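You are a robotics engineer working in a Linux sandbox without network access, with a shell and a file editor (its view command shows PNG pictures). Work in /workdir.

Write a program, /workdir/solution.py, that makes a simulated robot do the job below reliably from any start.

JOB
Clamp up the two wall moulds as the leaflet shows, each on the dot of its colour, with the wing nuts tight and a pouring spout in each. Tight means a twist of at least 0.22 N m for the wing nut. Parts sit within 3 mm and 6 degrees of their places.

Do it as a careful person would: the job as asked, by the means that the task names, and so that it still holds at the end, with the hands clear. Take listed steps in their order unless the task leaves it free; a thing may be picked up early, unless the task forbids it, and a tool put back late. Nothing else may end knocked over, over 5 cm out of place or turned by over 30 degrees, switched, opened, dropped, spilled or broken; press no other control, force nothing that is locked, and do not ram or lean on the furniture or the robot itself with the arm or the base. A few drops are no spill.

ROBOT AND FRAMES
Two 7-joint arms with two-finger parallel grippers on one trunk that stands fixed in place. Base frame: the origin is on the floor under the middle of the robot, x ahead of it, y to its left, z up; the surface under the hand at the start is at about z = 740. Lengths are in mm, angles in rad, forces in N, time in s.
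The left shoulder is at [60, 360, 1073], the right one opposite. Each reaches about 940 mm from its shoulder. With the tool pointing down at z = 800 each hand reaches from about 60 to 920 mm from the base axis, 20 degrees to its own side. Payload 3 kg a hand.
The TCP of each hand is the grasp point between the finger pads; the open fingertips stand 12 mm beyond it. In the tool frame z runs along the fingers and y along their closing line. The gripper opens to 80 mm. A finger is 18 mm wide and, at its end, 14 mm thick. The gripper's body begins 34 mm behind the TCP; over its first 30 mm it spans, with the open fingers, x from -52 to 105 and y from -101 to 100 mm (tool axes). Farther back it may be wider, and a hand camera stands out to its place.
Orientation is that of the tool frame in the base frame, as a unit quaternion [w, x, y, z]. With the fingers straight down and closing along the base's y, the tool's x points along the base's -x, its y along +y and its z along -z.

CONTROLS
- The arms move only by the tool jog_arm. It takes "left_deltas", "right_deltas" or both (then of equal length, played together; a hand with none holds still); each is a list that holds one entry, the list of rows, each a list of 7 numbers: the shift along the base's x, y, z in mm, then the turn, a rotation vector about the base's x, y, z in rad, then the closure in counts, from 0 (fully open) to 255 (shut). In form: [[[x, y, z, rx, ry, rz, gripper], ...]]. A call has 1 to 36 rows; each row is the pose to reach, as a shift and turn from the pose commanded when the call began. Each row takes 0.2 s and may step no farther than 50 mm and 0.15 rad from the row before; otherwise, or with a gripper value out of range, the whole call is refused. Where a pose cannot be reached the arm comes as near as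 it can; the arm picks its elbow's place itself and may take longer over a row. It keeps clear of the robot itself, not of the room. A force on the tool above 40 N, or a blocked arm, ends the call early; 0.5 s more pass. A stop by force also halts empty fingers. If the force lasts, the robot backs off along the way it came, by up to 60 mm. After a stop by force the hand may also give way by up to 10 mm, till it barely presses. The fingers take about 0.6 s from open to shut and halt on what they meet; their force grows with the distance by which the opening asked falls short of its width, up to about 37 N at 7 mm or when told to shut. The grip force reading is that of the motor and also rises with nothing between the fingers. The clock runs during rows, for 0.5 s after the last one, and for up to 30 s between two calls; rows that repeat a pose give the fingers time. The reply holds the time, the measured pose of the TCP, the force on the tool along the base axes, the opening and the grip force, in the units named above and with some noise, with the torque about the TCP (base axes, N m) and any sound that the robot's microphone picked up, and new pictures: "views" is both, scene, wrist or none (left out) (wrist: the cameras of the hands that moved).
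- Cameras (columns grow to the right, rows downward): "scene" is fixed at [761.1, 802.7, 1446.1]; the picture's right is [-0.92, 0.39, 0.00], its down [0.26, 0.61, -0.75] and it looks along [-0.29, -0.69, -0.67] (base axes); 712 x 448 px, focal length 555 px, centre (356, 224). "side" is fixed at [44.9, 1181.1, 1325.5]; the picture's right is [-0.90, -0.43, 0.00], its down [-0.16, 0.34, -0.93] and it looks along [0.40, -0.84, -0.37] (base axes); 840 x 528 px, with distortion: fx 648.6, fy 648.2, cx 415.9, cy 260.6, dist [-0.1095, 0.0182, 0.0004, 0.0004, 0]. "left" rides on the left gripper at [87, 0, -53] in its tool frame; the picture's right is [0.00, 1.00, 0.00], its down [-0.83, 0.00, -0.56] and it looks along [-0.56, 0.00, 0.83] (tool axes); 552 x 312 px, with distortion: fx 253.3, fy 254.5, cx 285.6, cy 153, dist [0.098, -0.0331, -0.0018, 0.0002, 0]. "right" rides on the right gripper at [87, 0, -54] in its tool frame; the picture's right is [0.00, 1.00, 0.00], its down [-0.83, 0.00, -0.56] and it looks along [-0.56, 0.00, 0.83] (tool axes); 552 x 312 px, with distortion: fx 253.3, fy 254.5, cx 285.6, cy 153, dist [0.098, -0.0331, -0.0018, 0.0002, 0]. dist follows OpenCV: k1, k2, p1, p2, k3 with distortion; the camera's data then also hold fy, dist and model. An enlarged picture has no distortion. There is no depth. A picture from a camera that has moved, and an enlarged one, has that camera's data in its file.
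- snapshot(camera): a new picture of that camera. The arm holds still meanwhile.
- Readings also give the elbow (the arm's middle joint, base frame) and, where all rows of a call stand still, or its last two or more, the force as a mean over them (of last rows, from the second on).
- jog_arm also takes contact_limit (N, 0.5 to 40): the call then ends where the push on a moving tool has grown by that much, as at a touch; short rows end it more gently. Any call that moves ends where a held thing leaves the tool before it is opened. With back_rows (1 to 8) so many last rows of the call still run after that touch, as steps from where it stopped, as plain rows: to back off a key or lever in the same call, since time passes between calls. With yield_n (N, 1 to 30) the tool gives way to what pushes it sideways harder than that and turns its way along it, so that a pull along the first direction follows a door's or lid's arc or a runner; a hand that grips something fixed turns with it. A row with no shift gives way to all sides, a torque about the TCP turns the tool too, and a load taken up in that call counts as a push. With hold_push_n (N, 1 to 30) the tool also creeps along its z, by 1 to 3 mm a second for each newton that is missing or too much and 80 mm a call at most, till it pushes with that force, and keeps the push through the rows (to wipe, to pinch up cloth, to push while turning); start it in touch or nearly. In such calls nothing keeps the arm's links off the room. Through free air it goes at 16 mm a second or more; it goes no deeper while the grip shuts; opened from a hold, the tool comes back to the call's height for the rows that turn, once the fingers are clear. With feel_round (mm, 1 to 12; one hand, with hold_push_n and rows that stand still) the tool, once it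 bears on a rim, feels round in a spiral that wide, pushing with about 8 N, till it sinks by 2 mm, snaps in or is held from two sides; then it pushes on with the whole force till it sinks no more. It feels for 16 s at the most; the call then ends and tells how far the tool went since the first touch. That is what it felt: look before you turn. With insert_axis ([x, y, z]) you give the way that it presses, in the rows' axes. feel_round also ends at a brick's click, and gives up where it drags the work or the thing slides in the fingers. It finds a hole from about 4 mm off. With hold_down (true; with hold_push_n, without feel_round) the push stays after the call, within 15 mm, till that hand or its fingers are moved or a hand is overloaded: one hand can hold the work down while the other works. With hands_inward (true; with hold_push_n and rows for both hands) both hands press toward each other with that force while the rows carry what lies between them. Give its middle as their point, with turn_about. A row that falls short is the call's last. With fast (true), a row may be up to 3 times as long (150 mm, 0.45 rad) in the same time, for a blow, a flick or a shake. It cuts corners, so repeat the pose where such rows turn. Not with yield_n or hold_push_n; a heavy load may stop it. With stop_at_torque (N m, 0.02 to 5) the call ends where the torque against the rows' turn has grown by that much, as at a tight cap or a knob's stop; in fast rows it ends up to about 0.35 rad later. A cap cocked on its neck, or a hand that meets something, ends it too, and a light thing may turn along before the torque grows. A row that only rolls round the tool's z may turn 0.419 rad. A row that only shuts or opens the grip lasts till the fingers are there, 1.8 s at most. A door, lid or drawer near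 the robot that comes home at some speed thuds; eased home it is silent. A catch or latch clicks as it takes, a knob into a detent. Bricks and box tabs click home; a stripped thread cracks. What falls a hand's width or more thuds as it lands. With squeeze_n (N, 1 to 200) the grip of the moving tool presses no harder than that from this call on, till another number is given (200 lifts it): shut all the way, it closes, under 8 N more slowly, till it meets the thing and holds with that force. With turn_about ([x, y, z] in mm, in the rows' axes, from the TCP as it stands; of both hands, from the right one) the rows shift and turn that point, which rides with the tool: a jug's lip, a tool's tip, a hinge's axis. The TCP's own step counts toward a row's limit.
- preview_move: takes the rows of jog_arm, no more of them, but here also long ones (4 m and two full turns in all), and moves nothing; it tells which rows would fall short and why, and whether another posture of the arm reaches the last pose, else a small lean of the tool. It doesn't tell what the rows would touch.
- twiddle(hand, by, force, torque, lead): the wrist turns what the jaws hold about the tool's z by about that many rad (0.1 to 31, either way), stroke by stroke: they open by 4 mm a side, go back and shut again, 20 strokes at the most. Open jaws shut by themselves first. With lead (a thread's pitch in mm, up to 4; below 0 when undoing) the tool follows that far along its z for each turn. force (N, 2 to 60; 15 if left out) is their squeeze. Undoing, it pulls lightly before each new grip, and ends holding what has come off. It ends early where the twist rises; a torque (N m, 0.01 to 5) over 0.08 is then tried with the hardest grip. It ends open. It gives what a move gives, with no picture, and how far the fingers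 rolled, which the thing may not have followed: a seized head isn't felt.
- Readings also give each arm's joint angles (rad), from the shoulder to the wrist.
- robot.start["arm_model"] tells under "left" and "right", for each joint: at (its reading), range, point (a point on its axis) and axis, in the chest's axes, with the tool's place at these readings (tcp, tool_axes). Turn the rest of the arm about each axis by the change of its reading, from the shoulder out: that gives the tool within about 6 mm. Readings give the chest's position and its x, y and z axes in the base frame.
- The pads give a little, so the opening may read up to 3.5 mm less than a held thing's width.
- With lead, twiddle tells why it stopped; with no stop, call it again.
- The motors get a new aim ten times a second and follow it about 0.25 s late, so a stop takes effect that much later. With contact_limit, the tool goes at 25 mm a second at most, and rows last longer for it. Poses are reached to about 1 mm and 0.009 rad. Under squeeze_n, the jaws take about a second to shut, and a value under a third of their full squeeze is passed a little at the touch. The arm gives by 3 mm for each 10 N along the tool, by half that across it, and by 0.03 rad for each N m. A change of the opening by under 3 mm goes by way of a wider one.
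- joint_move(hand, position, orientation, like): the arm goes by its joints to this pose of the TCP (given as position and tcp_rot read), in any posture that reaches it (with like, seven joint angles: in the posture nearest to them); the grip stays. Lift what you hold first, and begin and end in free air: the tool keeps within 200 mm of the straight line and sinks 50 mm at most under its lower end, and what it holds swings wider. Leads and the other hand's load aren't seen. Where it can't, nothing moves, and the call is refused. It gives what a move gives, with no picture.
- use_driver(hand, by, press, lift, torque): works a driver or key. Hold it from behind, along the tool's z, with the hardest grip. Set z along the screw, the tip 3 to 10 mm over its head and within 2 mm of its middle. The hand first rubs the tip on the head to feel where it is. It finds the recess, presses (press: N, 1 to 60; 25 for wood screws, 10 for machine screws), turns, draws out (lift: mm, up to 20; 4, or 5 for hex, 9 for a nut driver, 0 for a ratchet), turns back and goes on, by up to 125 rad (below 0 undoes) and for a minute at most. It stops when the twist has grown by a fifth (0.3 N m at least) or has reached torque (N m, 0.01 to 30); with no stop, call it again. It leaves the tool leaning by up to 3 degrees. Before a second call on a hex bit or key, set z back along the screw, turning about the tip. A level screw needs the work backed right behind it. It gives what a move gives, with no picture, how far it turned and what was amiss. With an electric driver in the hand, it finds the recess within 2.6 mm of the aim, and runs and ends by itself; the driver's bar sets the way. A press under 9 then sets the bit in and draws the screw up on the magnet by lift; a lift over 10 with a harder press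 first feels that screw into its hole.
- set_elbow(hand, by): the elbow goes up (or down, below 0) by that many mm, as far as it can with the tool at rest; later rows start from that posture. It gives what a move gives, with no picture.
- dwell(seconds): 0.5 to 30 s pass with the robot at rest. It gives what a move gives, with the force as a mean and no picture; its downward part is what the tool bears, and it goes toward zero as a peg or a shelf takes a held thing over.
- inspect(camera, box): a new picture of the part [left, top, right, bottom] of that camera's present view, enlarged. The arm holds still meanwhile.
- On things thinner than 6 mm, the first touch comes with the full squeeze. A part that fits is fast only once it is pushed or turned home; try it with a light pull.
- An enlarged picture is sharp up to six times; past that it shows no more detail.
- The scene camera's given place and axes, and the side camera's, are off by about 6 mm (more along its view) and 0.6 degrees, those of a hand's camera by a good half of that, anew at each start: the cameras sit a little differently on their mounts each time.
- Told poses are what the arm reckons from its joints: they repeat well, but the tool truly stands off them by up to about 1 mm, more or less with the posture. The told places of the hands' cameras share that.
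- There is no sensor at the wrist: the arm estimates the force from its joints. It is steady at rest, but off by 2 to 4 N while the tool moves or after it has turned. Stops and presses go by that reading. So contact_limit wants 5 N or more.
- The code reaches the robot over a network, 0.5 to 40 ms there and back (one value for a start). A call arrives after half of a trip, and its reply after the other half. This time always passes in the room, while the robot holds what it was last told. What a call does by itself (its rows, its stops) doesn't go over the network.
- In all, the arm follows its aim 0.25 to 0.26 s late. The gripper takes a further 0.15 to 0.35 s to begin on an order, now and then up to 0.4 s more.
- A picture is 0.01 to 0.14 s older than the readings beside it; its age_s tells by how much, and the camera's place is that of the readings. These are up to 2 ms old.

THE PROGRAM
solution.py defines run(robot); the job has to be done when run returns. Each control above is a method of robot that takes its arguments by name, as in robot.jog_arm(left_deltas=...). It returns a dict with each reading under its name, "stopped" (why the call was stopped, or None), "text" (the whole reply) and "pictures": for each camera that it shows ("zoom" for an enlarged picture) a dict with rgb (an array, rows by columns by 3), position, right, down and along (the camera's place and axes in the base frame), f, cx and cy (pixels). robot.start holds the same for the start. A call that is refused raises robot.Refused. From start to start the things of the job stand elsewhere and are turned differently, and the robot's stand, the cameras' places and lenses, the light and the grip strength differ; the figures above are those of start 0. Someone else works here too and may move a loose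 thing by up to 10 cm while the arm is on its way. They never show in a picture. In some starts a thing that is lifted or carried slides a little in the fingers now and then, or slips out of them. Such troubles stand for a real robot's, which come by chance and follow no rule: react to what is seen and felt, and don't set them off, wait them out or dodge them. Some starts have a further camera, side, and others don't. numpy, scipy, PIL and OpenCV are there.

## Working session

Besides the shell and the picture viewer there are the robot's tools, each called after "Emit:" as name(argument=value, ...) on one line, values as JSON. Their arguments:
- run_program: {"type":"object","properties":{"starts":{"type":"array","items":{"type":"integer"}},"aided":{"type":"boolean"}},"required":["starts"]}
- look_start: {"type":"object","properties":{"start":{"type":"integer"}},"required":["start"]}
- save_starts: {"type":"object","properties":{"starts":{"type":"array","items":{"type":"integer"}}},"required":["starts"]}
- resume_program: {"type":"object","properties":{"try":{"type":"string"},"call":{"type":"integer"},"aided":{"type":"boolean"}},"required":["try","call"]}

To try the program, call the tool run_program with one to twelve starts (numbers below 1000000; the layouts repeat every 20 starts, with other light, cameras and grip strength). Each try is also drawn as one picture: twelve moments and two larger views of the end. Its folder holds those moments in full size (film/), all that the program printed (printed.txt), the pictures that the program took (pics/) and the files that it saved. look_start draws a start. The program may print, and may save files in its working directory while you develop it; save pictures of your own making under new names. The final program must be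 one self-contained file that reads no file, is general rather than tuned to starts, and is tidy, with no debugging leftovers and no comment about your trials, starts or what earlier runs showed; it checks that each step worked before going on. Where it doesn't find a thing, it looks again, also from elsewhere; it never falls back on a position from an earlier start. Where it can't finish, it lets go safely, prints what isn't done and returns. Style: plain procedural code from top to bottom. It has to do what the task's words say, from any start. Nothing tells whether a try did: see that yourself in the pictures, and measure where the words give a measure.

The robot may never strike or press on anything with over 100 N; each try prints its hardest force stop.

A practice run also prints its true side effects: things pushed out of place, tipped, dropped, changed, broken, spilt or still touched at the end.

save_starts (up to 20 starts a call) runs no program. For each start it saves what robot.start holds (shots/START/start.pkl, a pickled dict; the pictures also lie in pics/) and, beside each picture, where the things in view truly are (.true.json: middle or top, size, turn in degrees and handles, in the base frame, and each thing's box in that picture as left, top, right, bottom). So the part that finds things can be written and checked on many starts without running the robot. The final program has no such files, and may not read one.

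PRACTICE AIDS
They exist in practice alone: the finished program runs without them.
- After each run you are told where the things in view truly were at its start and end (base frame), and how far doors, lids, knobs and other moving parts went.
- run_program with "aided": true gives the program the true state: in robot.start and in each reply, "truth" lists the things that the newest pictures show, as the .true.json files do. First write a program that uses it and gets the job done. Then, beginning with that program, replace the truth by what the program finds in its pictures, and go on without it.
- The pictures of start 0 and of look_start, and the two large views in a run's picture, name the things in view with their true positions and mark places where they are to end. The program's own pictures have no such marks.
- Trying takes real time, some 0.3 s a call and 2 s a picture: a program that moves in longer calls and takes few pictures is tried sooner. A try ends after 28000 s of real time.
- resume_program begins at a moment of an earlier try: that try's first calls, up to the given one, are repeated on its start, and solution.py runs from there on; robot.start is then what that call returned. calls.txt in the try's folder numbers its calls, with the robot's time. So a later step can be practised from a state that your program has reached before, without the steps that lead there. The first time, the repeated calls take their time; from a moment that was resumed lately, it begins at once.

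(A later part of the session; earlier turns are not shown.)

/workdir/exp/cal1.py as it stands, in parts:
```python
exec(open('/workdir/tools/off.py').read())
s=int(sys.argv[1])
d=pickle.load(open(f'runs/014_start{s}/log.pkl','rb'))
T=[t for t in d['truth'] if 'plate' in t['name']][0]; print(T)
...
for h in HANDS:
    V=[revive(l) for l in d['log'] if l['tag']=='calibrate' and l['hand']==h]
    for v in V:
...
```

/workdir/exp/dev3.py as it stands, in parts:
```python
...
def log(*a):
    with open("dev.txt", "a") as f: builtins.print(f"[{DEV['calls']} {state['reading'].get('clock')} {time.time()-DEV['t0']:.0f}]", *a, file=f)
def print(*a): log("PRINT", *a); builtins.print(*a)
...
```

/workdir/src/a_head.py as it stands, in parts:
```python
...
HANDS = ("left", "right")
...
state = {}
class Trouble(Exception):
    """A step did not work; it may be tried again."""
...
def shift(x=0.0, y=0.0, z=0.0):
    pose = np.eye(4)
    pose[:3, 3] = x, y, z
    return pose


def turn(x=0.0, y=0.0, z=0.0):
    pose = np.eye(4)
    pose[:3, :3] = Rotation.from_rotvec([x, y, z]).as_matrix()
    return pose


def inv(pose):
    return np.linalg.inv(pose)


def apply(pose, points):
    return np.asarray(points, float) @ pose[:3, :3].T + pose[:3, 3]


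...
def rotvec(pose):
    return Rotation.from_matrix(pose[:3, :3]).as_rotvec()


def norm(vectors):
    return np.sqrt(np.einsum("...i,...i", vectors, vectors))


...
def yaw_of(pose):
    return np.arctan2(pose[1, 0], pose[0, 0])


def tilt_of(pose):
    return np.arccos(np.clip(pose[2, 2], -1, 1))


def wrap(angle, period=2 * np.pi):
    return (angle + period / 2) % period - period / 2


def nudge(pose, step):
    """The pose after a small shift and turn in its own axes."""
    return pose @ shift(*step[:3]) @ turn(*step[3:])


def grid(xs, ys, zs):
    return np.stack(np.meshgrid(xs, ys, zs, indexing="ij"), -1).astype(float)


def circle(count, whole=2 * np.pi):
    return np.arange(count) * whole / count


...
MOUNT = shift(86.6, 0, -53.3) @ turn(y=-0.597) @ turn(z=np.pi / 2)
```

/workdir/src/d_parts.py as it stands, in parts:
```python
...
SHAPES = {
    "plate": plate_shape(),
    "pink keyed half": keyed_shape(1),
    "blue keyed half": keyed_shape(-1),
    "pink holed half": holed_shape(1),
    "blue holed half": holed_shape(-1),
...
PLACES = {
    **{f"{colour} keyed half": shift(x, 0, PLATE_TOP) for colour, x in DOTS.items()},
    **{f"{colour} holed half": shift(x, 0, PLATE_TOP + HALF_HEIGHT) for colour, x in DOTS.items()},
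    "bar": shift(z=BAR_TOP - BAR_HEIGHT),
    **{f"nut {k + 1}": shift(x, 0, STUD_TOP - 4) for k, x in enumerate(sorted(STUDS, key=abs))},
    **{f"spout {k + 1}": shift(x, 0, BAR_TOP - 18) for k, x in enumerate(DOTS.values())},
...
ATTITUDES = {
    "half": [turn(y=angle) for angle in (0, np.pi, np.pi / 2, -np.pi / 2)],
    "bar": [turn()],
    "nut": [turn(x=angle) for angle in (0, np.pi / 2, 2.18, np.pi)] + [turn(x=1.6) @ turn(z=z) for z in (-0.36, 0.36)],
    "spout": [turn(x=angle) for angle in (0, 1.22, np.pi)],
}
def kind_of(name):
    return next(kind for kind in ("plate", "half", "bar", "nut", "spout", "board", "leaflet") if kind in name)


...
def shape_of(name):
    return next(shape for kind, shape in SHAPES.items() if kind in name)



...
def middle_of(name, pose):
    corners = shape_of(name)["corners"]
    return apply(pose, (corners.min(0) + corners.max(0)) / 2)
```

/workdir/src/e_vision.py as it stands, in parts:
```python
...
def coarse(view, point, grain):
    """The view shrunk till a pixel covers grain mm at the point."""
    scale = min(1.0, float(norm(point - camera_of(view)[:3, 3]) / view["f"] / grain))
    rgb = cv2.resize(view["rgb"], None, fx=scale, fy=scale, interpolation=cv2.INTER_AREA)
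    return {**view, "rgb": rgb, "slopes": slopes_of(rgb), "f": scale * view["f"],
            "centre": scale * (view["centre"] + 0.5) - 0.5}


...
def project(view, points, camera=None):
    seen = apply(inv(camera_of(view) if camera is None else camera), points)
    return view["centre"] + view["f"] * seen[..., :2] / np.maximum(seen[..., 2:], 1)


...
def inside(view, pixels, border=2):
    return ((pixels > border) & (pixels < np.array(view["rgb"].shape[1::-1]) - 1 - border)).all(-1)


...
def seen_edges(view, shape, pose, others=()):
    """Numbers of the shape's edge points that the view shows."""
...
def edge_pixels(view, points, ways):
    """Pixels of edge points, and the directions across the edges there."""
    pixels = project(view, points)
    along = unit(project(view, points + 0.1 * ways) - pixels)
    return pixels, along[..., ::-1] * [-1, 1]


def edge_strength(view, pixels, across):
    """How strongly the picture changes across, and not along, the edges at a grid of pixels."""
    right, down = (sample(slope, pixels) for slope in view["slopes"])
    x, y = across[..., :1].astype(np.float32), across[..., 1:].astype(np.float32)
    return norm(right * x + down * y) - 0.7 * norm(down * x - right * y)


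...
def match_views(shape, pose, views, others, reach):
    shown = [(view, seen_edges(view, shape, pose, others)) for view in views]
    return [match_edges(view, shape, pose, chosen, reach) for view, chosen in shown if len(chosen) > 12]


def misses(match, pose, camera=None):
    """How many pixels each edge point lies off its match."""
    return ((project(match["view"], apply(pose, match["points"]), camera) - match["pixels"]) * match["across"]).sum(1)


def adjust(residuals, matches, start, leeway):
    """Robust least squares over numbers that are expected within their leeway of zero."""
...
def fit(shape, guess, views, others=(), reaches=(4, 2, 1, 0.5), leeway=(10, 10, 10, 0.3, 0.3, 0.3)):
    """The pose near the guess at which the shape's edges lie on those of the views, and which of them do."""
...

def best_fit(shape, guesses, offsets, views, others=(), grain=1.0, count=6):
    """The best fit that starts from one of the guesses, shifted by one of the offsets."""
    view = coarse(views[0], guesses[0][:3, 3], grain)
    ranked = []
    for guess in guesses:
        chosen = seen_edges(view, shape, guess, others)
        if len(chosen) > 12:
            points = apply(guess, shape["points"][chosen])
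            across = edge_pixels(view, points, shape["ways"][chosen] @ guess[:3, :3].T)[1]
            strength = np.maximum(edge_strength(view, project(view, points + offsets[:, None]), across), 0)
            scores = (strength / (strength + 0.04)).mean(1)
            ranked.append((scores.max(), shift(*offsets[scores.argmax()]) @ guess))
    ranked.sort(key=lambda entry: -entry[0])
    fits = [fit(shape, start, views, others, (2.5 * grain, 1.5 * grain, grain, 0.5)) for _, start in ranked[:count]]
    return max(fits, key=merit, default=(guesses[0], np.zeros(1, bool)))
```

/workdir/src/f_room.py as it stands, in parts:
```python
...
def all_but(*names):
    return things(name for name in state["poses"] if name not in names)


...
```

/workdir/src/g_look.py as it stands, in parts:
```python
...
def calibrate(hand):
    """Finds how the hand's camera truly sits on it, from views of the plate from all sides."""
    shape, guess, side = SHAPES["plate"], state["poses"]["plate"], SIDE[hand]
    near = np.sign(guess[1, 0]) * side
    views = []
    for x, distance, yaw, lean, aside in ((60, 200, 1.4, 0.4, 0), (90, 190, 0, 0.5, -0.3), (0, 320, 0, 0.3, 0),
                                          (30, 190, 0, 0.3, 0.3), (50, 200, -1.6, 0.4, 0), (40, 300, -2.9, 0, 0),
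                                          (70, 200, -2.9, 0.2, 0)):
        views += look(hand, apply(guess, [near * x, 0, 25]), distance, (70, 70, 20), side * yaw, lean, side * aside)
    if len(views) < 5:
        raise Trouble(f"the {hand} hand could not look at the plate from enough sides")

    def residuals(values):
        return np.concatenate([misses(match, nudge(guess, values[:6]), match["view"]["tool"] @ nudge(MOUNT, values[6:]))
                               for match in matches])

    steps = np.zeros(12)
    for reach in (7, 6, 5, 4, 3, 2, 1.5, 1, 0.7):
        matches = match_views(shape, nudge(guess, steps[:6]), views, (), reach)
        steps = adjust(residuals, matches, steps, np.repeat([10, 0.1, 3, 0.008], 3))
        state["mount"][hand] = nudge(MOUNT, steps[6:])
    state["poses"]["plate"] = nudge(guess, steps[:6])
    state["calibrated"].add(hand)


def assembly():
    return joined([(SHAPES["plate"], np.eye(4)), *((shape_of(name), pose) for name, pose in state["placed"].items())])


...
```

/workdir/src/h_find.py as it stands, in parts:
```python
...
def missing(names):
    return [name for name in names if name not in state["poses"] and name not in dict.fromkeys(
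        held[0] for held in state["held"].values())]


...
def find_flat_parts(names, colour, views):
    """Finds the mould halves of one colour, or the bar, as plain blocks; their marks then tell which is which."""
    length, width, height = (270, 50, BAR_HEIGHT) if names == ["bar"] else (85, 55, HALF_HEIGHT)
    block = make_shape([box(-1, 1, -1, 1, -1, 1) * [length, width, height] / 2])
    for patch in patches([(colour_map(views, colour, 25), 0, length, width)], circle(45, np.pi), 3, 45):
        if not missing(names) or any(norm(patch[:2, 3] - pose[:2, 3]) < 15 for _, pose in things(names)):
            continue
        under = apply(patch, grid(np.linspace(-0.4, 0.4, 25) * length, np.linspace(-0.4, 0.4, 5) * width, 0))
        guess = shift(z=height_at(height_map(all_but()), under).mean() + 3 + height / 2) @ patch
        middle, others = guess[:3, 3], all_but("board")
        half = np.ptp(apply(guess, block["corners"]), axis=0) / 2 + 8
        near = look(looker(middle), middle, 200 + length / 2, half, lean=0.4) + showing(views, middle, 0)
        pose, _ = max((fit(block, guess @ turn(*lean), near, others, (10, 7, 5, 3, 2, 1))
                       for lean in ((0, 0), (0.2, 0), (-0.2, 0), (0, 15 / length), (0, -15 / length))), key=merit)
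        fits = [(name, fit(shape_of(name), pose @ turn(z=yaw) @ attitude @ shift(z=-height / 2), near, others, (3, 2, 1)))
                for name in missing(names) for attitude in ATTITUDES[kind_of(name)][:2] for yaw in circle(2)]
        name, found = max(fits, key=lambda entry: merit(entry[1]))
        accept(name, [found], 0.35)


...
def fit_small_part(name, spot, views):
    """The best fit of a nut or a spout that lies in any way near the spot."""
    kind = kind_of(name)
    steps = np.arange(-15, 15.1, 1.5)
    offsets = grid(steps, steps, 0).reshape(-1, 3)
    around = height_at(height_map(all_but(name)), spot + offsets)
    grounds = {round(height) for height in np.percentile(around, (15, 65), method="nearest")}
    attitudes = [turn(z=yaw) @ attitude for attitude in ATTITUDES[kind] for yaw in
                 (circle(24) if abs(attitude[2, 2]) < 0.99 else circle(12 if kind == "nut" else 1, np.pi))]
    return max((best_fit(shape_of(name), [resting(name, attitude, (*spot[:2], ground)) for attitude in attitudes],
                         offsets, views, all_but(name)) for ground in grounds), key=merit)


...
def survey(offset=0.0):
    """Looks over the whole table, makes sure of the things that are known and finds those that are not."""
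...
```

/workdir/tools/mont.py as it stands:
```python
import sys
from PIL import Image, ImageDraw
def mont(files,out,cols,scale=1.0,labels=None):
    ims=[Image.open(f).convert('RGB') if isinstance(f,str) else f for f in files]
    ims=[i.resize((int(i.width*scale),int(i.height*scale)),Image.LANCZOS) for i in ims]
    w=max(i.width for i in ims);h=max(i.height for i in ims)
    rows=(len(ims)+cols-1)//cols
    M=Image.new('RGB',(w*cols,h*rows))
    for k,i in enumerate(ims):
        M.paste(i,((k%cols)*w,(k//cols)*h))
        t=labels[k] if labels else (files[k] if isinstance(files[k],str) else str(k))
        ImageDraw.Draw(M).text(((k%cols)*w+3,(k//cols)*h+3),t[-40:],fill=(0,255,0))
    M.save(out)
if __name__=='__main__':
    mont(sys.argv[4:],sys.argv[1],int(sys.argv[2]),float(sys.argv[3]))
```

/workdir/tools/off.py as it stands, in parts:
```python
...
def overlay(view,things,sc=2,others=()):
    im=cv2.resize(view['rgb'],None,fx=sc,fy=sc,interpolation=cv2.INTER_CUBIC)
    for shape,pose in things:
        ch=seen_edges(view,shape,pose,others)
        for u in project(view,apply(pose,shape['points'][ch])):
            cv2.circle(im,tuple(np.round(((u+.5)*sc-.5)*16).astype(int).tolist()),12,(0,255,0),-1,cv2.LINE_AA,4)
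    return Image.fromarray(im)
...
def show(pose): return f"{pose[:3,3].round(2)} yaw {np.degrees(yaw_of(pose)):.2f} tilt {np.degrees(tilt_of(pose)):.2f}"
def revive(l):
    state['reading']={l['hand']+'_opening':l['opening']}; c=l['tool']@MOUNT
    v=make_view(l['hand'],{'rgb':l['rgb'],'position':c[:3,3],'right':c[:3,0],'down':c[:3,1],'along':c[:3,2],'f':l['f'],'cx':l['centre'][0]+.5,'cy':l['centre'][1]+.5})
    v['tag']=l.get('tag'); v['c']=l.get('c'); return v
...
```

View /workdir/view/a.png

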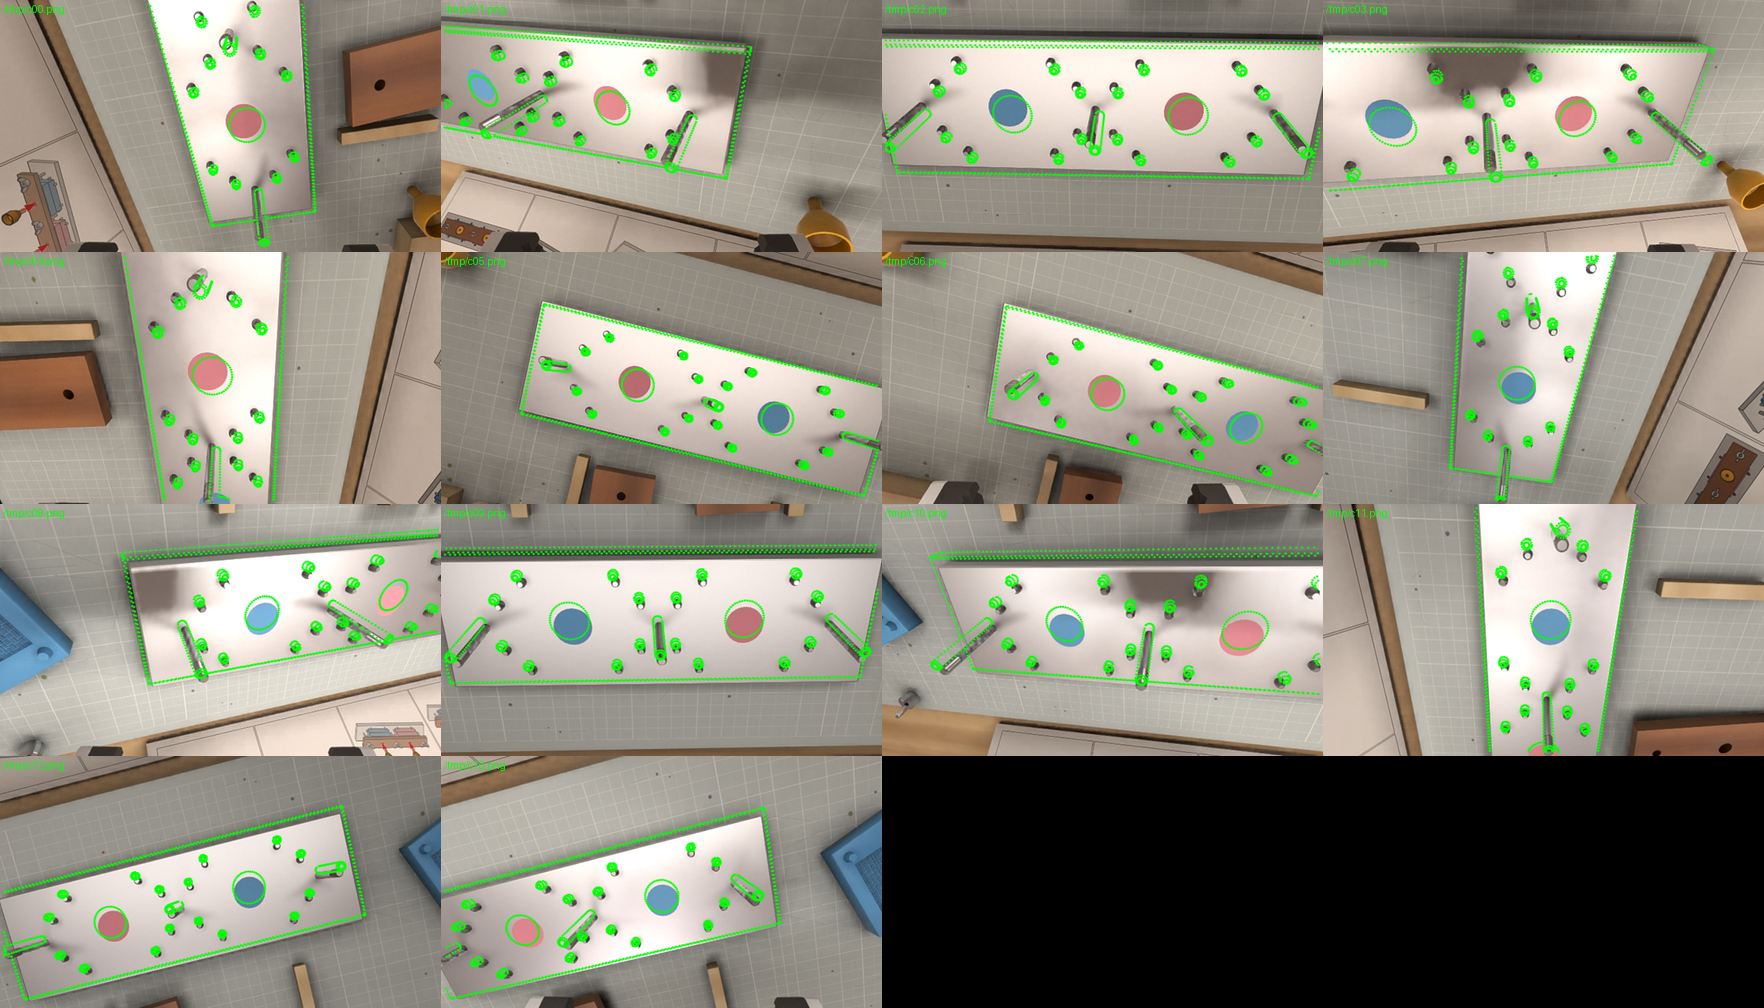

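```bash
cd /workdir && cat > exp/cal2.py <<'EOF'
exec(open('/workdir/tools/off.py').read())
import time,re
rng=np.random.default_rng(int(sys.argv[1]))
for s in (3,6,12,19):
  d=pickle.load(open(f'runs/014_start{s}/log.pkl','rb'))
  T=[t for t in d['truth'] if 'plate' in t['name']][0]
  true=shift(T['centre'][0],T['centre'][1],751)@turn(z=np.radians(T['yaw']))
  for hand in HANDS:
    state['mount'][hand]=MOUNT
    views=[revive(l) for l in d['log'] if l['tag']=='calibrate' and l['hand']==hand]
    t0=time.time()
    shape=SHAPES['plate']; guess=nudge(true,rng.normal(0,1,6)*[4,4,5,.02,.01,.03])
    steps=np.arange(-18,18.1,2); offsets=grid(steps,steps,0).reshape(-1,3)
    guesses=[shift(z=z)@guess@turn(z=a) for a in (-.06,-.03,0,.03,.06) for z in (-7,7)]
    fits=[best_fit(shape,guesses,offsets,[v],grain=1.3,count=2) for v in views]
    print('  ',[f[1].mean().round(2) for f in fits].__repr__().replace('np.float64',''),round(time.time()-t0,1))
    def residuals(values):
        return np.concatenate([misses(match, nudge(guess, values[:6]), match["view"]["tool"] @ nudge(MOUNT, values[6:])) for match in matches])
    top=max(f[1].mean() for f in fits)
    matches=[m for v,f in zip(views,fits) if f[1].mean()>0.75*top for m in match_views(shape,f[0],[v],(),0.7)]
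    for m in matches: m['span']=40
    lee=np.repeat([30, 0.3, 10, 0.02], 3)
    vals=adjust(residuals,matches,np.zeros(12),lee*10)
    state["mount"][hand] = nudge(MOUNT, vals[6:]); print('  ',vals[6:])
    for reach in (2, 1.5, 1, 0.7):
        matches = match_views(shape, nudge(guess, vals[:6]), views, (), reach)
        vals = adjust(residuals, matches, vals, lee)
        state["mount"][hand] = nudge(MOUNT, vals[6:])
    E=inv(true)@nudge(guess,vals[:6])
    print(s,hand,vals[6:],'plate err',E[:3,3],np.degrees(rotvec(E)),fit(shape,nudge(guess,vals[:6]),views,reaches=(0.5,))[1].mean().round(2),round(time.time()-t0,1))
EOF
python exp/cal2.py 0
```

```text
   [(0.67), (0.4), (0.63), (0.55), (0.68), (0.66), (0.64)] 4.1
   [-0.489  0.148 -7.448  0.001  0.002  0.003]
3 left [-0.408  0.518 -7.57   0.002  0.001  0.005] plate err [ 0.252 -0.44  -0.455] [-0.186 -0.023  0.093] 0.61 4.4
   [(0.67), (0.51), (0.61), (0.6), (0.57), (0.62), (0.68)] 4.3
   [-0.21   0.135  0.694 -0.003 -0.002  0.001]
3 right [-0.181 -0.215  1.155 -0.004 -0.001 -0.002] plate err [-0.736 -1.237  0.083] [-0.197  0.131  0.14 ] 0.6 4.6
   [(0.68), (0.61), (0.61), (0.59), (0.63), (0.65), (0.65)] 3.7
   [ 2.512  3.164 -0.906  0.001  0.001 -0.003]
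6 left [ 2.397  2.977 -0.522  0.     0.001 -0.004] plate err [ 0.131 -0.787 -0.397] [-0.058 -0.071 -0.302] 0.58 4.1
   [(0.65), (0.35), (0.61), (0.44), (0.67), (0.63), (0.7)] 4.2
   [-0.452 -3.678 -5.621  0.    -0.001 -0.004]
6 right [-0.516 -3.138 -6.635  0.001 -0.    -0.008] plate err [-0.201 -0.199 -0.209] [-0.088  0.038  0.371] 0.57 4.6
   [(0.71), (0.64), (0.67), (0.63), (0.71), (0.71), (0.68)] 3.6
   [ 0.801  2.471  6.178  0.006 -0.002  0.005]
12 left [ 0.771  2.27   6.726  0.006 -0.002  0.005] plate err [-0.805 -0.959 -1.295] [-0.168  0.152 -0.679] 0.64 3.9
   [(0.7), (0.36), (0.56), (0.26), (0.55), (0.68), (0.69)] 3.9
   [ 1.508 -0.081 -5.335  0.011  0.003  0.005]
12 right [ 1.514 -0.37  -4.871  0.01   0.003  0.002] plate err [0.637 0.099 0.067] [-0.128  0.029 -0.031] 0.62 4.3
   [(0.66), (0.63), (0.62), (0.62), (0.69), (0.65), (0.62)] 3.8
   [ 1.161  1.436 10.077  0.    -0.004 -0.002]
19 left [ 1.092  1.457 10.422  0.    -0.004 -0.002] plate err [ 0.028  1.005 -0.03 ] [ 0.154  0.105 -0.411] 0.61 4.2
   [(0.58), (0.41), (0.33), (0.57), (0.69), (0.64), (0.66)] 3.4
   [ 1.948  4.577 -8.663 -0.003  0.001  0.012]
19 right [ 1.346  3.807 -8.021 -0.005  0.004  0.006] plate err [ 0.012  0.222 -0.14 ] [ 0.133  0.024 -0.272] 0.6 3.8
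```

```bash
cd /workdir && python - <<'EOF'
import re
p='src/g_look.py'; s=open(p).read()
old=s[s.index("    steps = np.zeros(12)\n"):s.index("def assembly")]
new='''    starts = [shift(z=z) @ guess @ turn(z=yaw) for z in (-12, 0, 12) for yaw in np.linspace(-0.06, 0.06, 5)]
    fits = [best_fit(shape, starts, [view], spread=22, grain=1.4, count=2) for view in views]
    good = 0.8 * max(hits.mean() for _, hits in fits)
    matches = [{**match, "span": 40} for view, (pose, hits) in zip(views, fits) if hits.mean() > good
               for match in match_views(shape, pose, [view], (), 1)]
    steps = np.zeros(12)
    for reach in (3, 2, 1.5, 1, 0.7, 0.5):
        if len(matches) < 2:
            break
        steps = adjust(residuals, matches, steps, np.repeat([100, 1, 30, 0.05], 3))
        state["mount"][hand] = nudge(MOUNT, steps[6:])
        matches = match_views(shape, nudge(guess, steps[:6]), views, (), reach)
    if not accept("plate", [fit(shape, nudge(guess, steps[:6]), views, reaches=(0.5,))], 0.42):
        state["mount"][hand] = MOUNT
        raise Trouble(f"the {hand} camera's views of the plate do not agree")
    state["calibrated"].add(hand)


'''
s=s.replace(old,new); open(p,'w').write(s)
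p='src/e_vision.py'; s=open(p).read()
s=s[:s.index("def best_fit")]+'''def best_fit(shape, guesses, views, others=(), spread=15.0, grain=1.0, count=4, **options):
    """The best fit that starts from one of the guesses, shifted on the level by up to spread mm."""
    view = coarse(views[0], guesses[0][:3, 3], grain)
    steps = np.arange(-spread, spread + 0.1, 1.5 * grain)
    offsets, ranked = grid(steps, steps, 0).reshape(-1, 1, 3), []
    for guess in guesses:
        chosen = seen_edges(view, shape, guess, others)
        chosen = chosen[::len(chosen) // 250 + 1]
        if len(chosen) > 12:
            points = apply(guess, shape["points"][chosen])
            across = edge_pixels(view, points, shape["ways"][chosen] @ guess[:3, :3].T)[1]
            pixels = project(view, points + offsets)
            strength = np.maximum(edge_strength(view, pixels, across), 0) * inside(view, pixels)
            scores = (strength / (strength + 0.04)).mean(1)
            ranked.append((scores.max(), shift(*offsets[scores.argmax(), 0]) @ guess))
    ranked.sort(key=lambda entry: -entry[0])
    reaches = 2.5 * grain, 2.5 * grain, 1.5 * grain, grain
    fits = [fit(shape, start, views[:1], others, reaches, **options) for _, start in ranked[:count]]
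    fits = [fit(shape, start, views, others, (1.5 * grain, grain, 0.5), **options) for start, _ in fits]
    return max(fits, key=merit, default=(guesses[0], np.zeros(1, bool)))
'''
open(p,'w').write(s)
p='src/h_find.py'; s=open(p).read()
s=s.replace('''                         offsets, views, all_but(name)) for ground in grounds), key=merit)''','''                         views, all_but(name), count=6) for ground in grounds), key=merit)''')
open(p,'w').write(s)
EOF
cat > exp/replay.py <<'EOF'
exec(open('/workdir/tools/off.py').read())
import time,os
def truth_near(name, pose):
    key = "keyed" if "keyed" in name else "holed" if "holed" in name else kind_of(name); c = middle_of(name, pose)
    C = [t for t in D['truth'] if key in t["name"] and "tilt" in t]
    if not C: return ""
    t = min(C, key=lambda t: norm(c - t["centre"]))
    return f"ERR {(c - t['centre']).round(1)} {wrap(np.degrees(yaw_of(pose)) - t['yaw'], 360 if key in ('keyed', 'plate') else 180):.1f} {np.degrees(tilt_of(pose)) - t['tilt']:.1f}"
def load(path):
    global D,V
    D=pickle.load(open(path,'rb')); V=[revive(l) for l in D['log']]
    state.clear(); state.update(D['state']); state.update(poses={},placed={},held={},calibrated=set()); state['mount']=dict.fromkeys(HANDS,MOUNT)
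def look(hand,point,distance,half,yaw=0,lean=0,side=0):
    tag=sys._getframe(1).f_code.co_name
    if tag=='<listcomp>': tag=sys._getframe(2).f_code.co_name
    if tag in('calibrate','survey'):
        C=[v for v in V if v['tag'] in (tag,'<listcomp>' if tag=='survey' else 0) and not v.get('used') and (v['hand']==hand or tag=='survey')]
        if not C: return []
        C[0]['used']=1; LAST[:]=C[:1]; return C[:1]
    C=[v for v in V if v['tag']==tag and norm((v['c']-point)[:2])<20]
    C=sorted(C,key=lambda v:norm((v['c']-point)[:2]))[:1]; LAST[:]=C
    if not C: print('   no logged view at',point)
    return C
LAST=[]
_accept=accept
def accept(name,fits,least):
    ok=_accept(name,fits,least)
    if fits:
        b=max(fits,key=merit); print(f'{time.time()-T0:5.1f}',"accept" if ok else "REJECT", name, show(b[0]), f"q {b[1].mean():.2f}/{len(b[1])}", truth_near(name, b[0]))
        if LAST and name in PLACES: IMS.append(overlay(LAST[0],[(shape_of(name),b[0])],1))
    return ok
IMS=[];T0=time.time()
if __name__=='__main__' and len(sys.argv)>2:
    for s in sys.argv[2:]:
        print('==',s); T0=time.time(); load(f'runs/{sys.argv[1]}_start{s}/log.pkl')
        try: survey()
        except Trouble as e: print(e)
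        print('missing',missing(PLACES))
    mont(IMS,'view/a.png',5,.7)
EOF
python exp/replay.py 014 3 6
```

```text
== 3
  1.0 accept board [753.31  96.96 740.  ] yaw -90.17 tilt 0.00 q 0.29/1587 ERR [-1.7  2.   0.5] -0.2 0.0
  1.4 accept leaflet [909.44 127.28 740.  ] yaw -90.10 tilt 0.00 q 0.57/246 
  3.6 accept plate [794.66  96.46 750.62] yaw -91.26 tilt 0.11 q 0.23/3720 ERR [-0.3  1.5 -0.4] -1.3 0.1
  7.4 accept plate [794.56  94.75 750.55] yaw -89.91 tilt 0.19 q 0.61/8406 ERR [-0.3 -0.2 -0.5] 0.1 0.2
 11.5 accept plate [793.76  95.74 751.08] yaw -89.86 tilt 0.24 q 0.60/8055 ERR [-1.1  0.7  0.1] 0.1 0.2
 12.1 accept board [754.4   96.04 740.  ] yaw -90.02 tilt 0.00 q 0.44/1593 ERR [-0.6  1.   0.5] -0.0 0.0
 12.5 accept leaflet [930.46 138.58 740.  ] yaw -89.86 tilt 0.00 q 0.86/236 
 13.4 accept pink keyed half [671.74 455.23 746.31] yaw 12.43 tilt 9.80 q 0.66/728 ERR [-1.2 -0.8  0.6] 0.4 0.8
 13.8 accept pink holed half [826.32 401.65 750.45] yaw 137.07 tilt 0.38 q 0.93/491 ERR [-0.6 -0.4 -0.6] 0.1 0.4
 14.8 accept blue keyed half [594.32  49.46 768.52] yaw -119.66 tilt 169.68 q 0.79/489 ERR [-286.6  225.8   -4.8] 87.3 169.7
 15.2 accept blue holed half [ 882.79 -175.09  749.79] yaw 152.98 tilt 0.39 q 0.69/740 ERR [ 285.8 -224.     0.8] -87.0 -11.6
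 16.4 accept bar [689.21  95.47 763.49] yaw -90.10 tilt 0.35 q 0.59/1456 ERR [-0.8  0.5  0.5] -0.1 0.4
 17.1 accept spout 1 [727.43 337.68 751.1 ] yaw 1.96 tilt 0.21 q 0.69/540 ERR [-0.7 -0.3  0.1] -16.0 0.2
 17.7 REJECT spout 2 [653.13 270.01 755.7 ] yaw -20.31 tilt 69.99 q 0.42/775 ERR [-1.5 -0.2  0.6] -13.3 -0.0
 18.3 accept spout 2 [654.24 269.42 753.17] yaw -21.61 tilt 69.82 q 0.55/545 ERR [-0.5 -0.7 -1.9] -14.6 -0.2
 20.2 accept nut 1 [ 751.26 -269.04  741.24] yaw 0.64 tilt 2.05 q 0.59/728 ERR [-1.1  0.9  1.2] 0.6 2.0
 21.7 accept nut 2 [ 708.15 -105.24  751.75] yaw 97.71 tilt 1.00 q 0.53/1318 ERR [-1.   0.6  0.7] -0.3 1.0
 23.3 accept nut 3 [ 734.35 -196.05  750.87] yaw 142.22 tilt 1.32 q 0.56/1245 ERR [-0.8  0.8 -0.1] 0.2 1.3
missing []
== 6
  0.8 accept board [710.56  -4.13 740.  ] yaw -90.05 tilt 0.00 q 0.30/1649 ERR [5.6 0.9 0.5] -0.1 0.0
  1.1 accept leaflet [880.53  46.5  740.  ] yaw -90.28 tilt 0.00 q 0.61/309 ERR [-16.    2.2  -0.5] -0.3 0.0
  3.0 accept plate [752.38  -2.43 746.65] yaw -90.19 tilt 0.83 q 0.29/4561 ERR [ 7.   2.3 -4.4] -0.2 0.8
  5.6 accept plate [744.22  -5.13 750.61] yaw -90.30 tilt 0.08 q 0.58/8020 ERR [-0.8 -0.1 -0.4] -0.3 0.1
  8.2 accept plate [744.82  -4.81 750.78] yaw -89.64 tilt 0.11 q 0.58/8294 ERR [-0.1  0.2 -0.2] 0.4 0.1
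  8.7 accept board [704.84  -4.3  740.  ] yaw -89.89 tilt 0.00 q 0.43/1755 ERR [-0.2  0.7  0.5] 0.1 0.0
  9.0 accept leaflet [872.58  44.1  740.  ] yaw -89.58 tilt 0.00 q 0.61/315 ERR [-23.9   0.6  -0.5] 0.4 0.0
  9.8 accept pink holed half [695.58 341.78 747.56] yaw -172.13 tilt 10.21 q 0.61/588 ERR [-0.3 -0.6  0.4] -0.1 -2.8
 10.3 accept pink keyed half [507.17 158.03 740.06] yaw 55.11 tilt 0.59 q 0.61/1420 ERR [-0.7  0.1  0.6] 0.1 0.6
 11.2 accept blue keyed half [ 722.04 -236.74  750.21] yaw -155.91 tilt 0.51 q 0.51/1352 ERR [ 0.1  0.2 -0.3] 0.1 0.5
 11.6 accept blue holed half [530.69 -97.06 746.29] yaw 125.37 tilt 10.51 q 0.52/1028 ERR [ 0.1  0.1 -0.9] 0.4 1.5
 12.2 accept bar [538.22  35.   749.51] yaw 3.82 tilt 4.89 q 0.85/825 ERR [-0.2  0.7 -0.5] -0.2 0.9
 12.9 REJECT spout 1 [806.08 207.1  752.14] yaw 6.34 tilt 2.02 q 0.36/661 ERR [-0.4 -0.3  1.1] -76.7 2.0
 13.3 accept spout 1 [610.18 143.15 751.29] yaw -1.40 tilt 0.40 q 0.59/595 ERR [-0.7  0.   0.3] 32.6 0.4
   no logged view at [816. 232. 765.]
 13.8 REJECT spout 2 [813.54 258.67 757.92] yaw 3.35 tilt 66.91 q 0.31/405 ERR [ 8.1 29.6 -7.1] -79.7 66.9
 15.4 accept nut 1 [ 540.3  -264.96  739.14] yaw 91.62 tilt 1.12 q 0.54/788 ERR [ 0.1 -0.  -0.9] 0.6 1.1
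 16.8 REJECT nut 2 [817.74 224.16 754.75] yaw 29.83 tilt 92.80 q 0.18/637 ERR [-15.2 465.6  -6.7] 67.8 92.8
 18.0 accept nut 2 [ 837.35 -249.82  751.93] yaw 142.38 tilt 0.72 q 0.51/738 ERR [-0.7  0.1  0.9] 0.4 0.7
   no logged view at [816. 244. 765.]
 19.3 REJECT nut 3 [830.2  252.57 762.56] yaw -22.39 tilt 135.85 q 0.29/452 ERR [-10.7 496.2  -5.6] 15.6 135.8
   no logged view at [ 540. -288.  765.]
 20.8 REJECT nut 3 [ 550.68 -263.68  747.5 ] yaw -42.94 tilt 87.60 q 0.30/343 ERR [ 3.8 -5.9 -2.1] 46.1 87.6
   no logged view at [812. 180. 765.]
 22.3 REJECT nut 3 [805.36 196.28 768.9 ] yaw 84.93 tilt 172.99 q 0.24/451 ERR [-31.8 445.4  -2. ] -57.1 173.0
   no logged view at [ 576. -356.  765.]
 23.8 accept nut 3 [ 573.94 -351.47  753.38] yaw -2.89 tilt 123.72 q 0.55/534 ERR [0.5 0.2 0.8] 0.1 -1.3
missing ['spout 2']
```

View /workdir/view/a.png

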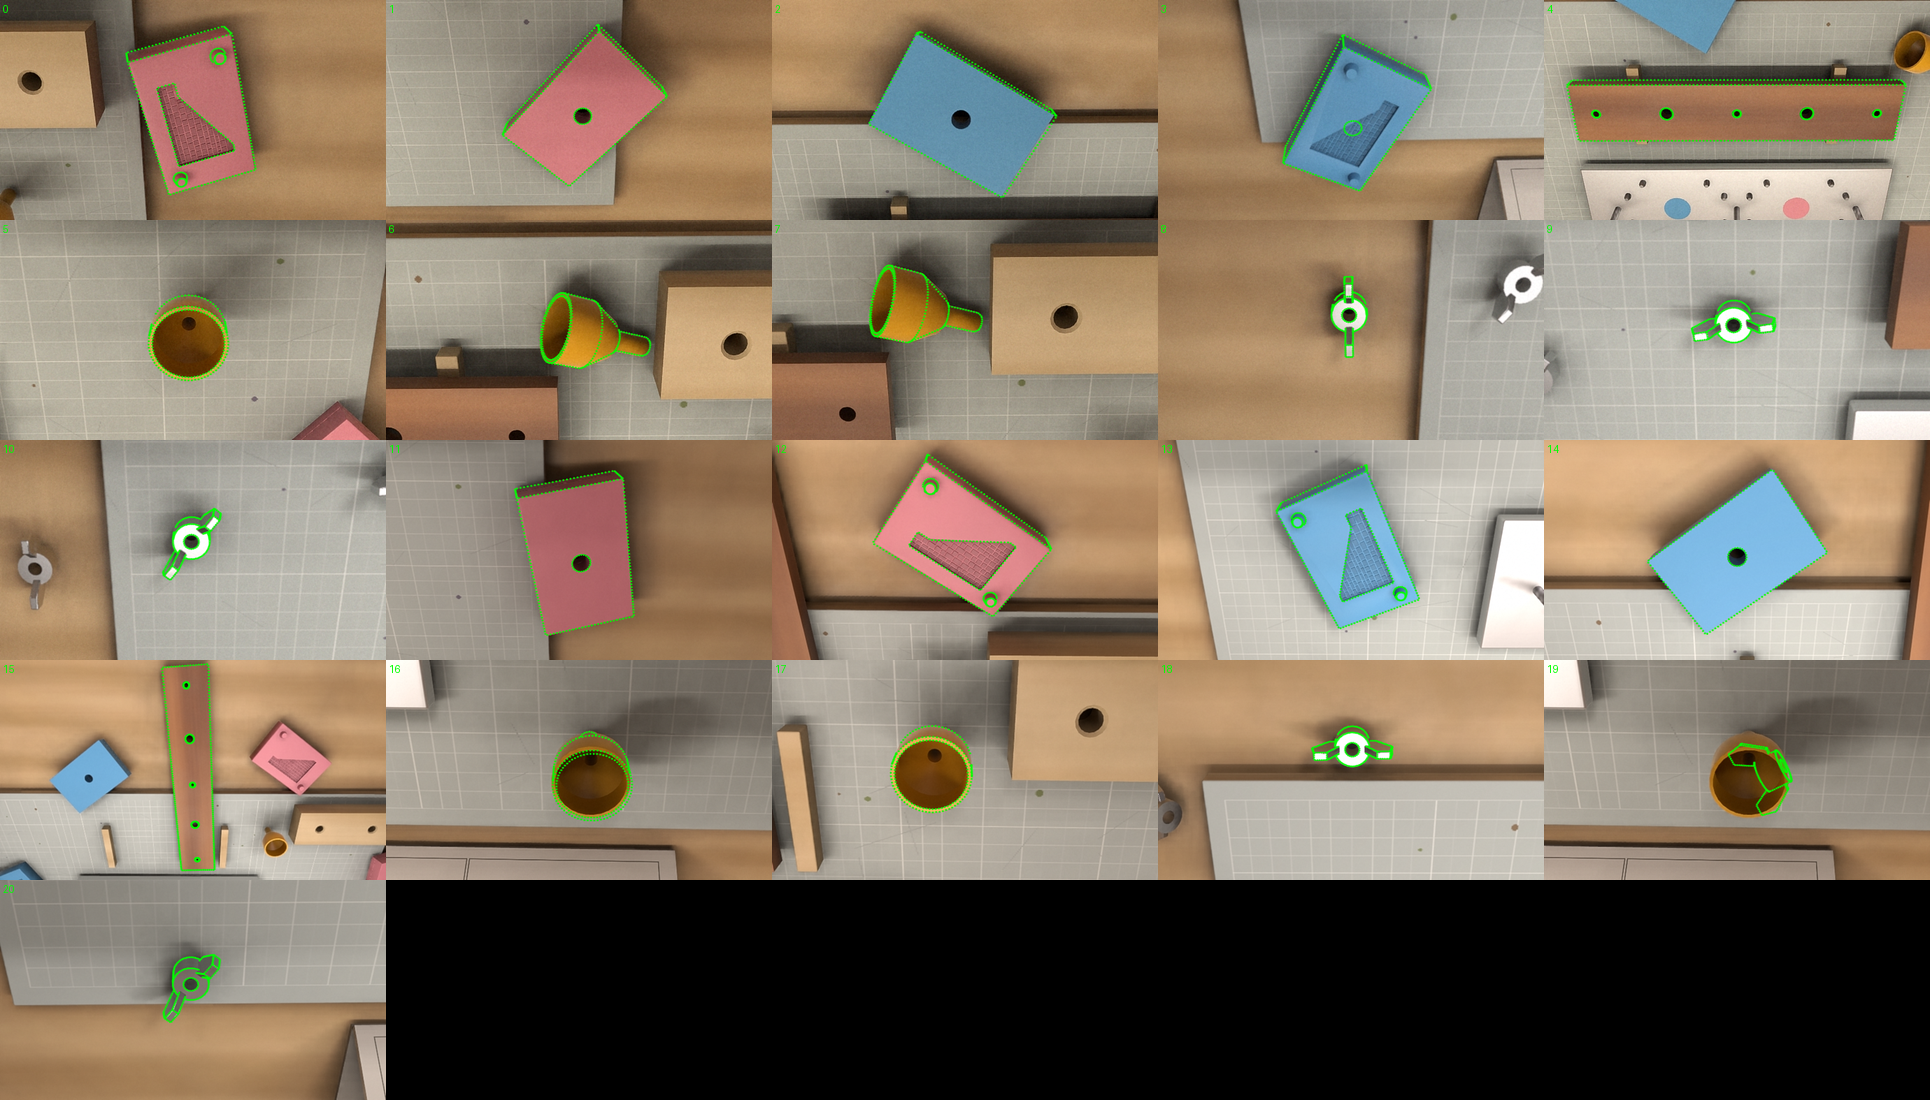

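```bash
cd /workdir && python - <<'EOF'
p='src/e_vision.py'; s=open(p).read()
old=s[s.index("    reaches = 2.5 * grain"):]
new='''    reaches = 2.5 * grain, 2.5 * grain, 1.5 * grain, 1, 0.6
    fits = [fit(shape, start, views[:1], others, reaches, **options) for _, start in ranked[:count]]
    pose, hits = max(fits, key=merit, default=(guesses[0], np.zeros(1, bool)))
    return fit(shape, pose, views, others, (3, 2, 1, 0.6), **options)[0] if len(views) > 1 else pose, hits
'''
s=s.replace(old,new).replace('''"""The best fit that starts from one of the guesses, shifted on the level by up to spread mm."""''','''"""The fit that suits the first view best, from one of the guesses shifted on the level by up to spread mm."""'''); open(p,'w').write(s)
p='src/h_find.py'; s=open(p).read()
old=s[s.index("        pose, _ = max((fit(block"):s.index("        name, found = max(fits")]
new='''        leans = (0, 0), (0.2, 0), (-0.2, 0), (0, 15 / length), (0, -15 / length)
        guesses = [guess @ turn(z=yaw) @ turn(*lean) for lean in leans for yaw in (-0.04, 0, 0.04)]
        pose = best_fit(block, guesses, near, others, spread=18, grain=2)[0]
        guesses = [pose @ turn(z=yaw) @ attitude @ shift(z=-height / 2)
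                   for attitude in ATTITUDES[kind_of(names[0])][:2] for yaw in circle(2)]
        fits = [(name, best_fit(shape_of(name), guesses, near, others, spread=0, grain=0.6)) for name in missing(names)]
'''
s=s.replace(old,new).replace("circle(45, np.pi), 3, 45)","circle(45, np.pi), 3, length / 2)").replace("accept(name, [found], 0.35)","accept(name, [found], 0.5)"); open(p,'w').write(s)
EOF
python exp/replay.py 014 3 6 12 19 | grep -v "board\|leaflet"
```

```text
== 3
  4.2 accept plate [794.66  96.46 750.62] yaw -91.26 tilt 0.11 q 0.23/3720 ERR [-0.3  1.5 -0.4] -1.3 0.1
  6.9 accept plate [794.56  94.75 750.55] yaw -89.91 tilt 0.19 q 0.61/8406 ERR [-0.3 -0.2 -0.5] 0.1 0.2
  9.8 accept plate [793.76  95.74 751.08] yaw -89.86 tilt 0.24 q 0.60/8055 ERR [-1.1  0.7  0.1] 0.1 0.2
 11.2 accept pink keyed half [671.75 455.26 746.3 ] yaw 12.43 tilt 9.75 q 0.84/357 ERR [-1.2 -0.8  0.6] 0.4 0.8
 11.4 accept pink holed half [826.33 401.64 750.41] yaw 137.07 tilt 0.35 q 0.94/264 ERR [-0.6 -0.4 -0.6] 0.1 0.4
 12.1 accept blue holed half [597.46  49.83 750.78] yaw -119.70 tilt 10.30 q 1.00/166 ERR [-1.1  0.6  1.6] 0.3 -1.7
 12.3 accept blue keyed half [ 882.56 -175.04  750.19] yaw 153.06 tilt 0.26 q 0.86/407 ERR [-0.4  1.  -0.3] 0.1 0.3
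 13.0 accept bar [689.14  95.46 763.61] yaw -90.08 tilt 0.35 q 0.96/432 ERR [-0.8  0.5  0.6] -0.1 0.4
 13.4 accept spout 1 [727.42 337.72 751.11] yaw 2.99 tilt 0.22 q 0.96/190 ERR [-0.7 -0.3  0.1] -15.0 0.2
 13.8 accept spout 2 [653.39 269.98 755.6 ] yaw -20.61 tilt 70.12 q 0.43/270 ERR [-1.4 -0.2  0.4] -13.6 0.1
 15.4 accept nut 1 [ 751.44 -269.    740.99] yaw 0.65 tilt 2.53 q 0.71/235 ERR [-1.   0.9  1. ] 0.6 2.5
 16.7 accept nut 2 [ 707.99 -105.43  762.81] yaw 91.12 tilt 177.22 q 0.58/205 ERR [-0.6  0.9 -8.2] -6.9 177.2
 18.1 accept nut 3 [ 734.12 -196.2   762.03] yaw 166.84 tilt 178.60 q 0.62/216 ERR [-0.9  1.  -9. ] 24.8 178.6
missing []
== 6
  3.2 accept plate [752.38  -2.43 746.65] yaw -90.19 tilt 0.83 q 0.29/4561 ERR [ 7.   2.3 -4.4] -0.2 0.8
  5.8 accept plate [744.22  -5.13 750.61] yaw -90.30 tilt 0.08 q 0.58/8020 ERR [-0.8 -0.1 -0.4] -0.3 0.1
  8.4 accept plate [744.82  -4.81 750.78] yaw -89.64 tilt 0.11 q 0.58/8294 ERR [-0.1  0.2 -0.2] 0.4 0.1
  9.8 accept pink holed half [695.58 341.72 747.58] yaw 7.85 tilt 10.43 q 0.97/212 ERR [-0.3 -0.7  0.4] -0.1 -2.6
 10.1 accept pink keyed half [507.18 158.03 740.06] yaw 55.11 tilt 0.60 q 0.87/373 ERR [-0.7  0.1  0.6] 0.1 0.6
 10.8 accept blue keyed half [ 722.04 -236.75  750.2 ] yaw -155.92 tilt 0.49 q 0.89/357 ERR [ 0.1  0.2 -0.3] 0.1 0.5
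 11.1 accept blue holed half [530.46 -97.04 746.56] yaw 125.45 tilt 10.12 q 0.83/214 ERR [-0.1  0.1 -0.6] 0.4 1.1
 11.7 accept bar [538.27  34.6  749.41] yaw 3.81 tilt 4.26 q 0.99/334 ERR [-0.2  0.5 -0.6] -0.2 0.3
 12.2 REJECT spout 1 [806.24 206.64 752.21] yaw 5.91 tilt 2.32 q 0.35/202 ERR [-0.3 -0.5  1.2] -77.1 2.3
 12.6 accept spout 1 [610.18 143.21 751.31] yaw -2.50 tilt 0.46 q 0.99/191 ERR [-0.7  0.   0.3] 31.5 0.5
   no logged view at [816. 232. 765.]
 13.1 REJECT spout 2 [839.27 270.96 757.12] yaw -26.84 tilt 74.75 q 0.38/211 ERR [ 22.5  43.  -10.8] 70.2 74.7
 14.8 accept nut 1 [ 540.12 -264.88  739.23] yaw 91.37 tilt 0.47 q 0.71/264 ERR [ 0.1  0.  -0.8] 0.4 0.5
 16.0 REJECT nut 2 [817.79 224.18 754.65] yaw 29.88 tilt 92.82 q 0.28/214 ERR [-15.1 465.6  -6.8] 67.9 92.8
 17.1 accept nut 2 [ 837.22 -249.79  752.11] yaw 142.45 tilt 0.85 q 0.81/261 ERR [-0.8  0.1  1.1] 0.5 0.9
   no logged view at [816. 244. 765.]
 18.3 accept nut 3 [834.4  251.72 762.14] yaw -38.66 tilt 140.98 q 0.49/146 ERR [ -7.9 497.1  -6.6] -0.7 141.0
missing ['spout 2']
== 12
  2.6 accept plate [799.38  23.74 746.98] yaw -81.36 tilt 0.46 q 0.20/3635 ERR [ 3.6 -2.5 -4. ] 2.6 0.5
  4.8 accept plate [794.96  26.7  749.71] yaw -84.68 tilt 0.23 q 0.64/7975 ERR [-0.9  0.6 -1.3] -0.7 0.2
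  7.2 accept plate [796.16  25.38 751.07] yaw -84.03 tilt 0.13 q 0.62/8113 ERR [ 0.2 -0.6  0.1] -0.0 0.1
  8.5 accept pink keyed half [789.83 335.56 747.74] yaw -90.43 tilt 0.04 q 0.91/372 ERR [-0.2  0.6 -2.8] -0.4 0.0
  8.8 accept pink holed half [687.13 312.7  749.75] yaw 9.72 tilt 0.68 q 1.00/212 ERR [-0.8  0.6 -1.2] -0.3 0.7
  9.6 accept blue keyed half [ 792.81 -247.9   747.95] yaw -89.29 tilt 11.45 q 0.72/371 ERR [-0.1 -0.2 -0.8] -0.3 0.5
 10.0 accept blue holed half [ 693.44 -209.88  752.14] yaw 137.97 tilt 0.93 q 0.97/264 ERR [-0.4 -0.8  1.1] -0.0 0.9
 10.7 accept bar [638.9   95.3  761.78] yaw -90.29 tilt 0.42 q 0.88/432 ERR [-1.1  0.3 -1.2] -0.3 0.4
 11.4 accept spout 1 [854.09 372.62 742.64] yaw 1.44 tilt 3.98 q 0.49/192 ERR [ 2.5  1.8 -8.4] 55.4 4.0
 12.4 accept spout 2 [741.37 422.51 750.38] yaw 2.00 tilt 0.23 q 0.98/191 ERR [-0.7  0.5 -0.6] 76.0 0.2
 14.3 accept nut 1 [ 559.45 -247.5   742.48] yaw 142.81 tilt 0.51 q 0.80/266 ERR [-0.6 -0.6  2.5] -0.2 0.5
 15.4 accept nut 2 [524.86  58.29 741.45] yaw 87.48 tilt 0.88 q 0.74/264 ERR [-0.1 -0.6  1.4] 0.5 0.9
 16.5 accept nut 3 [ 510.08 -137.62  748.32] yaw 148.98 tilt 170.89 q 0.69/207 ERR [  2.5   0.2 -11.6] 6.0 170.9
missing []
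== 19
  2.6 accept plate [748.48  20.83 739.96] yaw 100.72 tilt 0.67 q 0.26/4646 ERR [ -1.8  -2.5 -11. ] -0.3 0.7
  4.9 accept plate [749.01  22.84 750.97] yaw 100.59 tilt 0.19 q 0.61/7664 ERR [-0.9 -0.1 -0. ] -0.4 0.2
  7.4 accept plate [749.77  22.96 750.87] yaw 100.74 tilt 0.14 q 0.60/8045 ERR [-0.1  0.  -0.1] -0.3 0.1
  8.9 accept pink keyed half [645.37 400.54 746.22] yaw -39.18 tilt 8.62 q 0.66/371 ERR [-0.7 -0.7 -1.4] -0.2 -0.4
  9.2 accept pink holed half [501.24 264.32 739.66] yaw -17.66 tilt 0.36 q 0.99/212 ERR [-0.7 -0.6 -0.3] 0.3 0.4
  9.8 accept blue keyed half [ 568.07 -234.4   750.47] yaw -28.21 tilt 1.57 q 0.85/359 ERR [ 0.2 -0.1 -0. ] -0.2 1.6
 10.1 accept blue holed half [552.23 -92.05 750.37] yaw 13.24 tilt 12.69 q 1.00/166 ERR [0.3 0.  0.1] 0.2 -0.3
 10.6 accept bar [514.35  28.24 748.27] yaw -4.45 tilt 3.83 q 0.99/334 ERR [-0.1  0.3  0.3] -0.5 -0.2
 11.1 accept spout 1 [504.97 107.45 740.71] yaw -3.05 tilt 0.16 q 0.99/188 ERR [-1.1 -0.5  0.7] -67.0 0.2
 11.5 accept spout 2 [785.78 347.61 751.58] yaw 0.08 tilt 0.08 q 0.95/188 ERR [-1.2 -0.4  0.6] -18.9 0.1
 12.9 accept nut 1 [ 760.18 -272.18  750.52] yaw 105.91 tilt 0.53 q 0.79/237 ERR [ 0.2 -0.1 -0.5] -0.1 0.5
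 14.2 accept nut 2 [ 658.03 -190.31  750.26] yaw 91.08 tilt 0.34 q 0.68/264 ERR [ 0.  -0.3 -0.7] 0.1 0.3
 17.5 accept nut 3 [562.98 183.75 751.75] yaw 70.74 tilt 0.41 q 0.81/263 ERR [-1.  -0.2  0.7] -0.3 0.4
missing []
```

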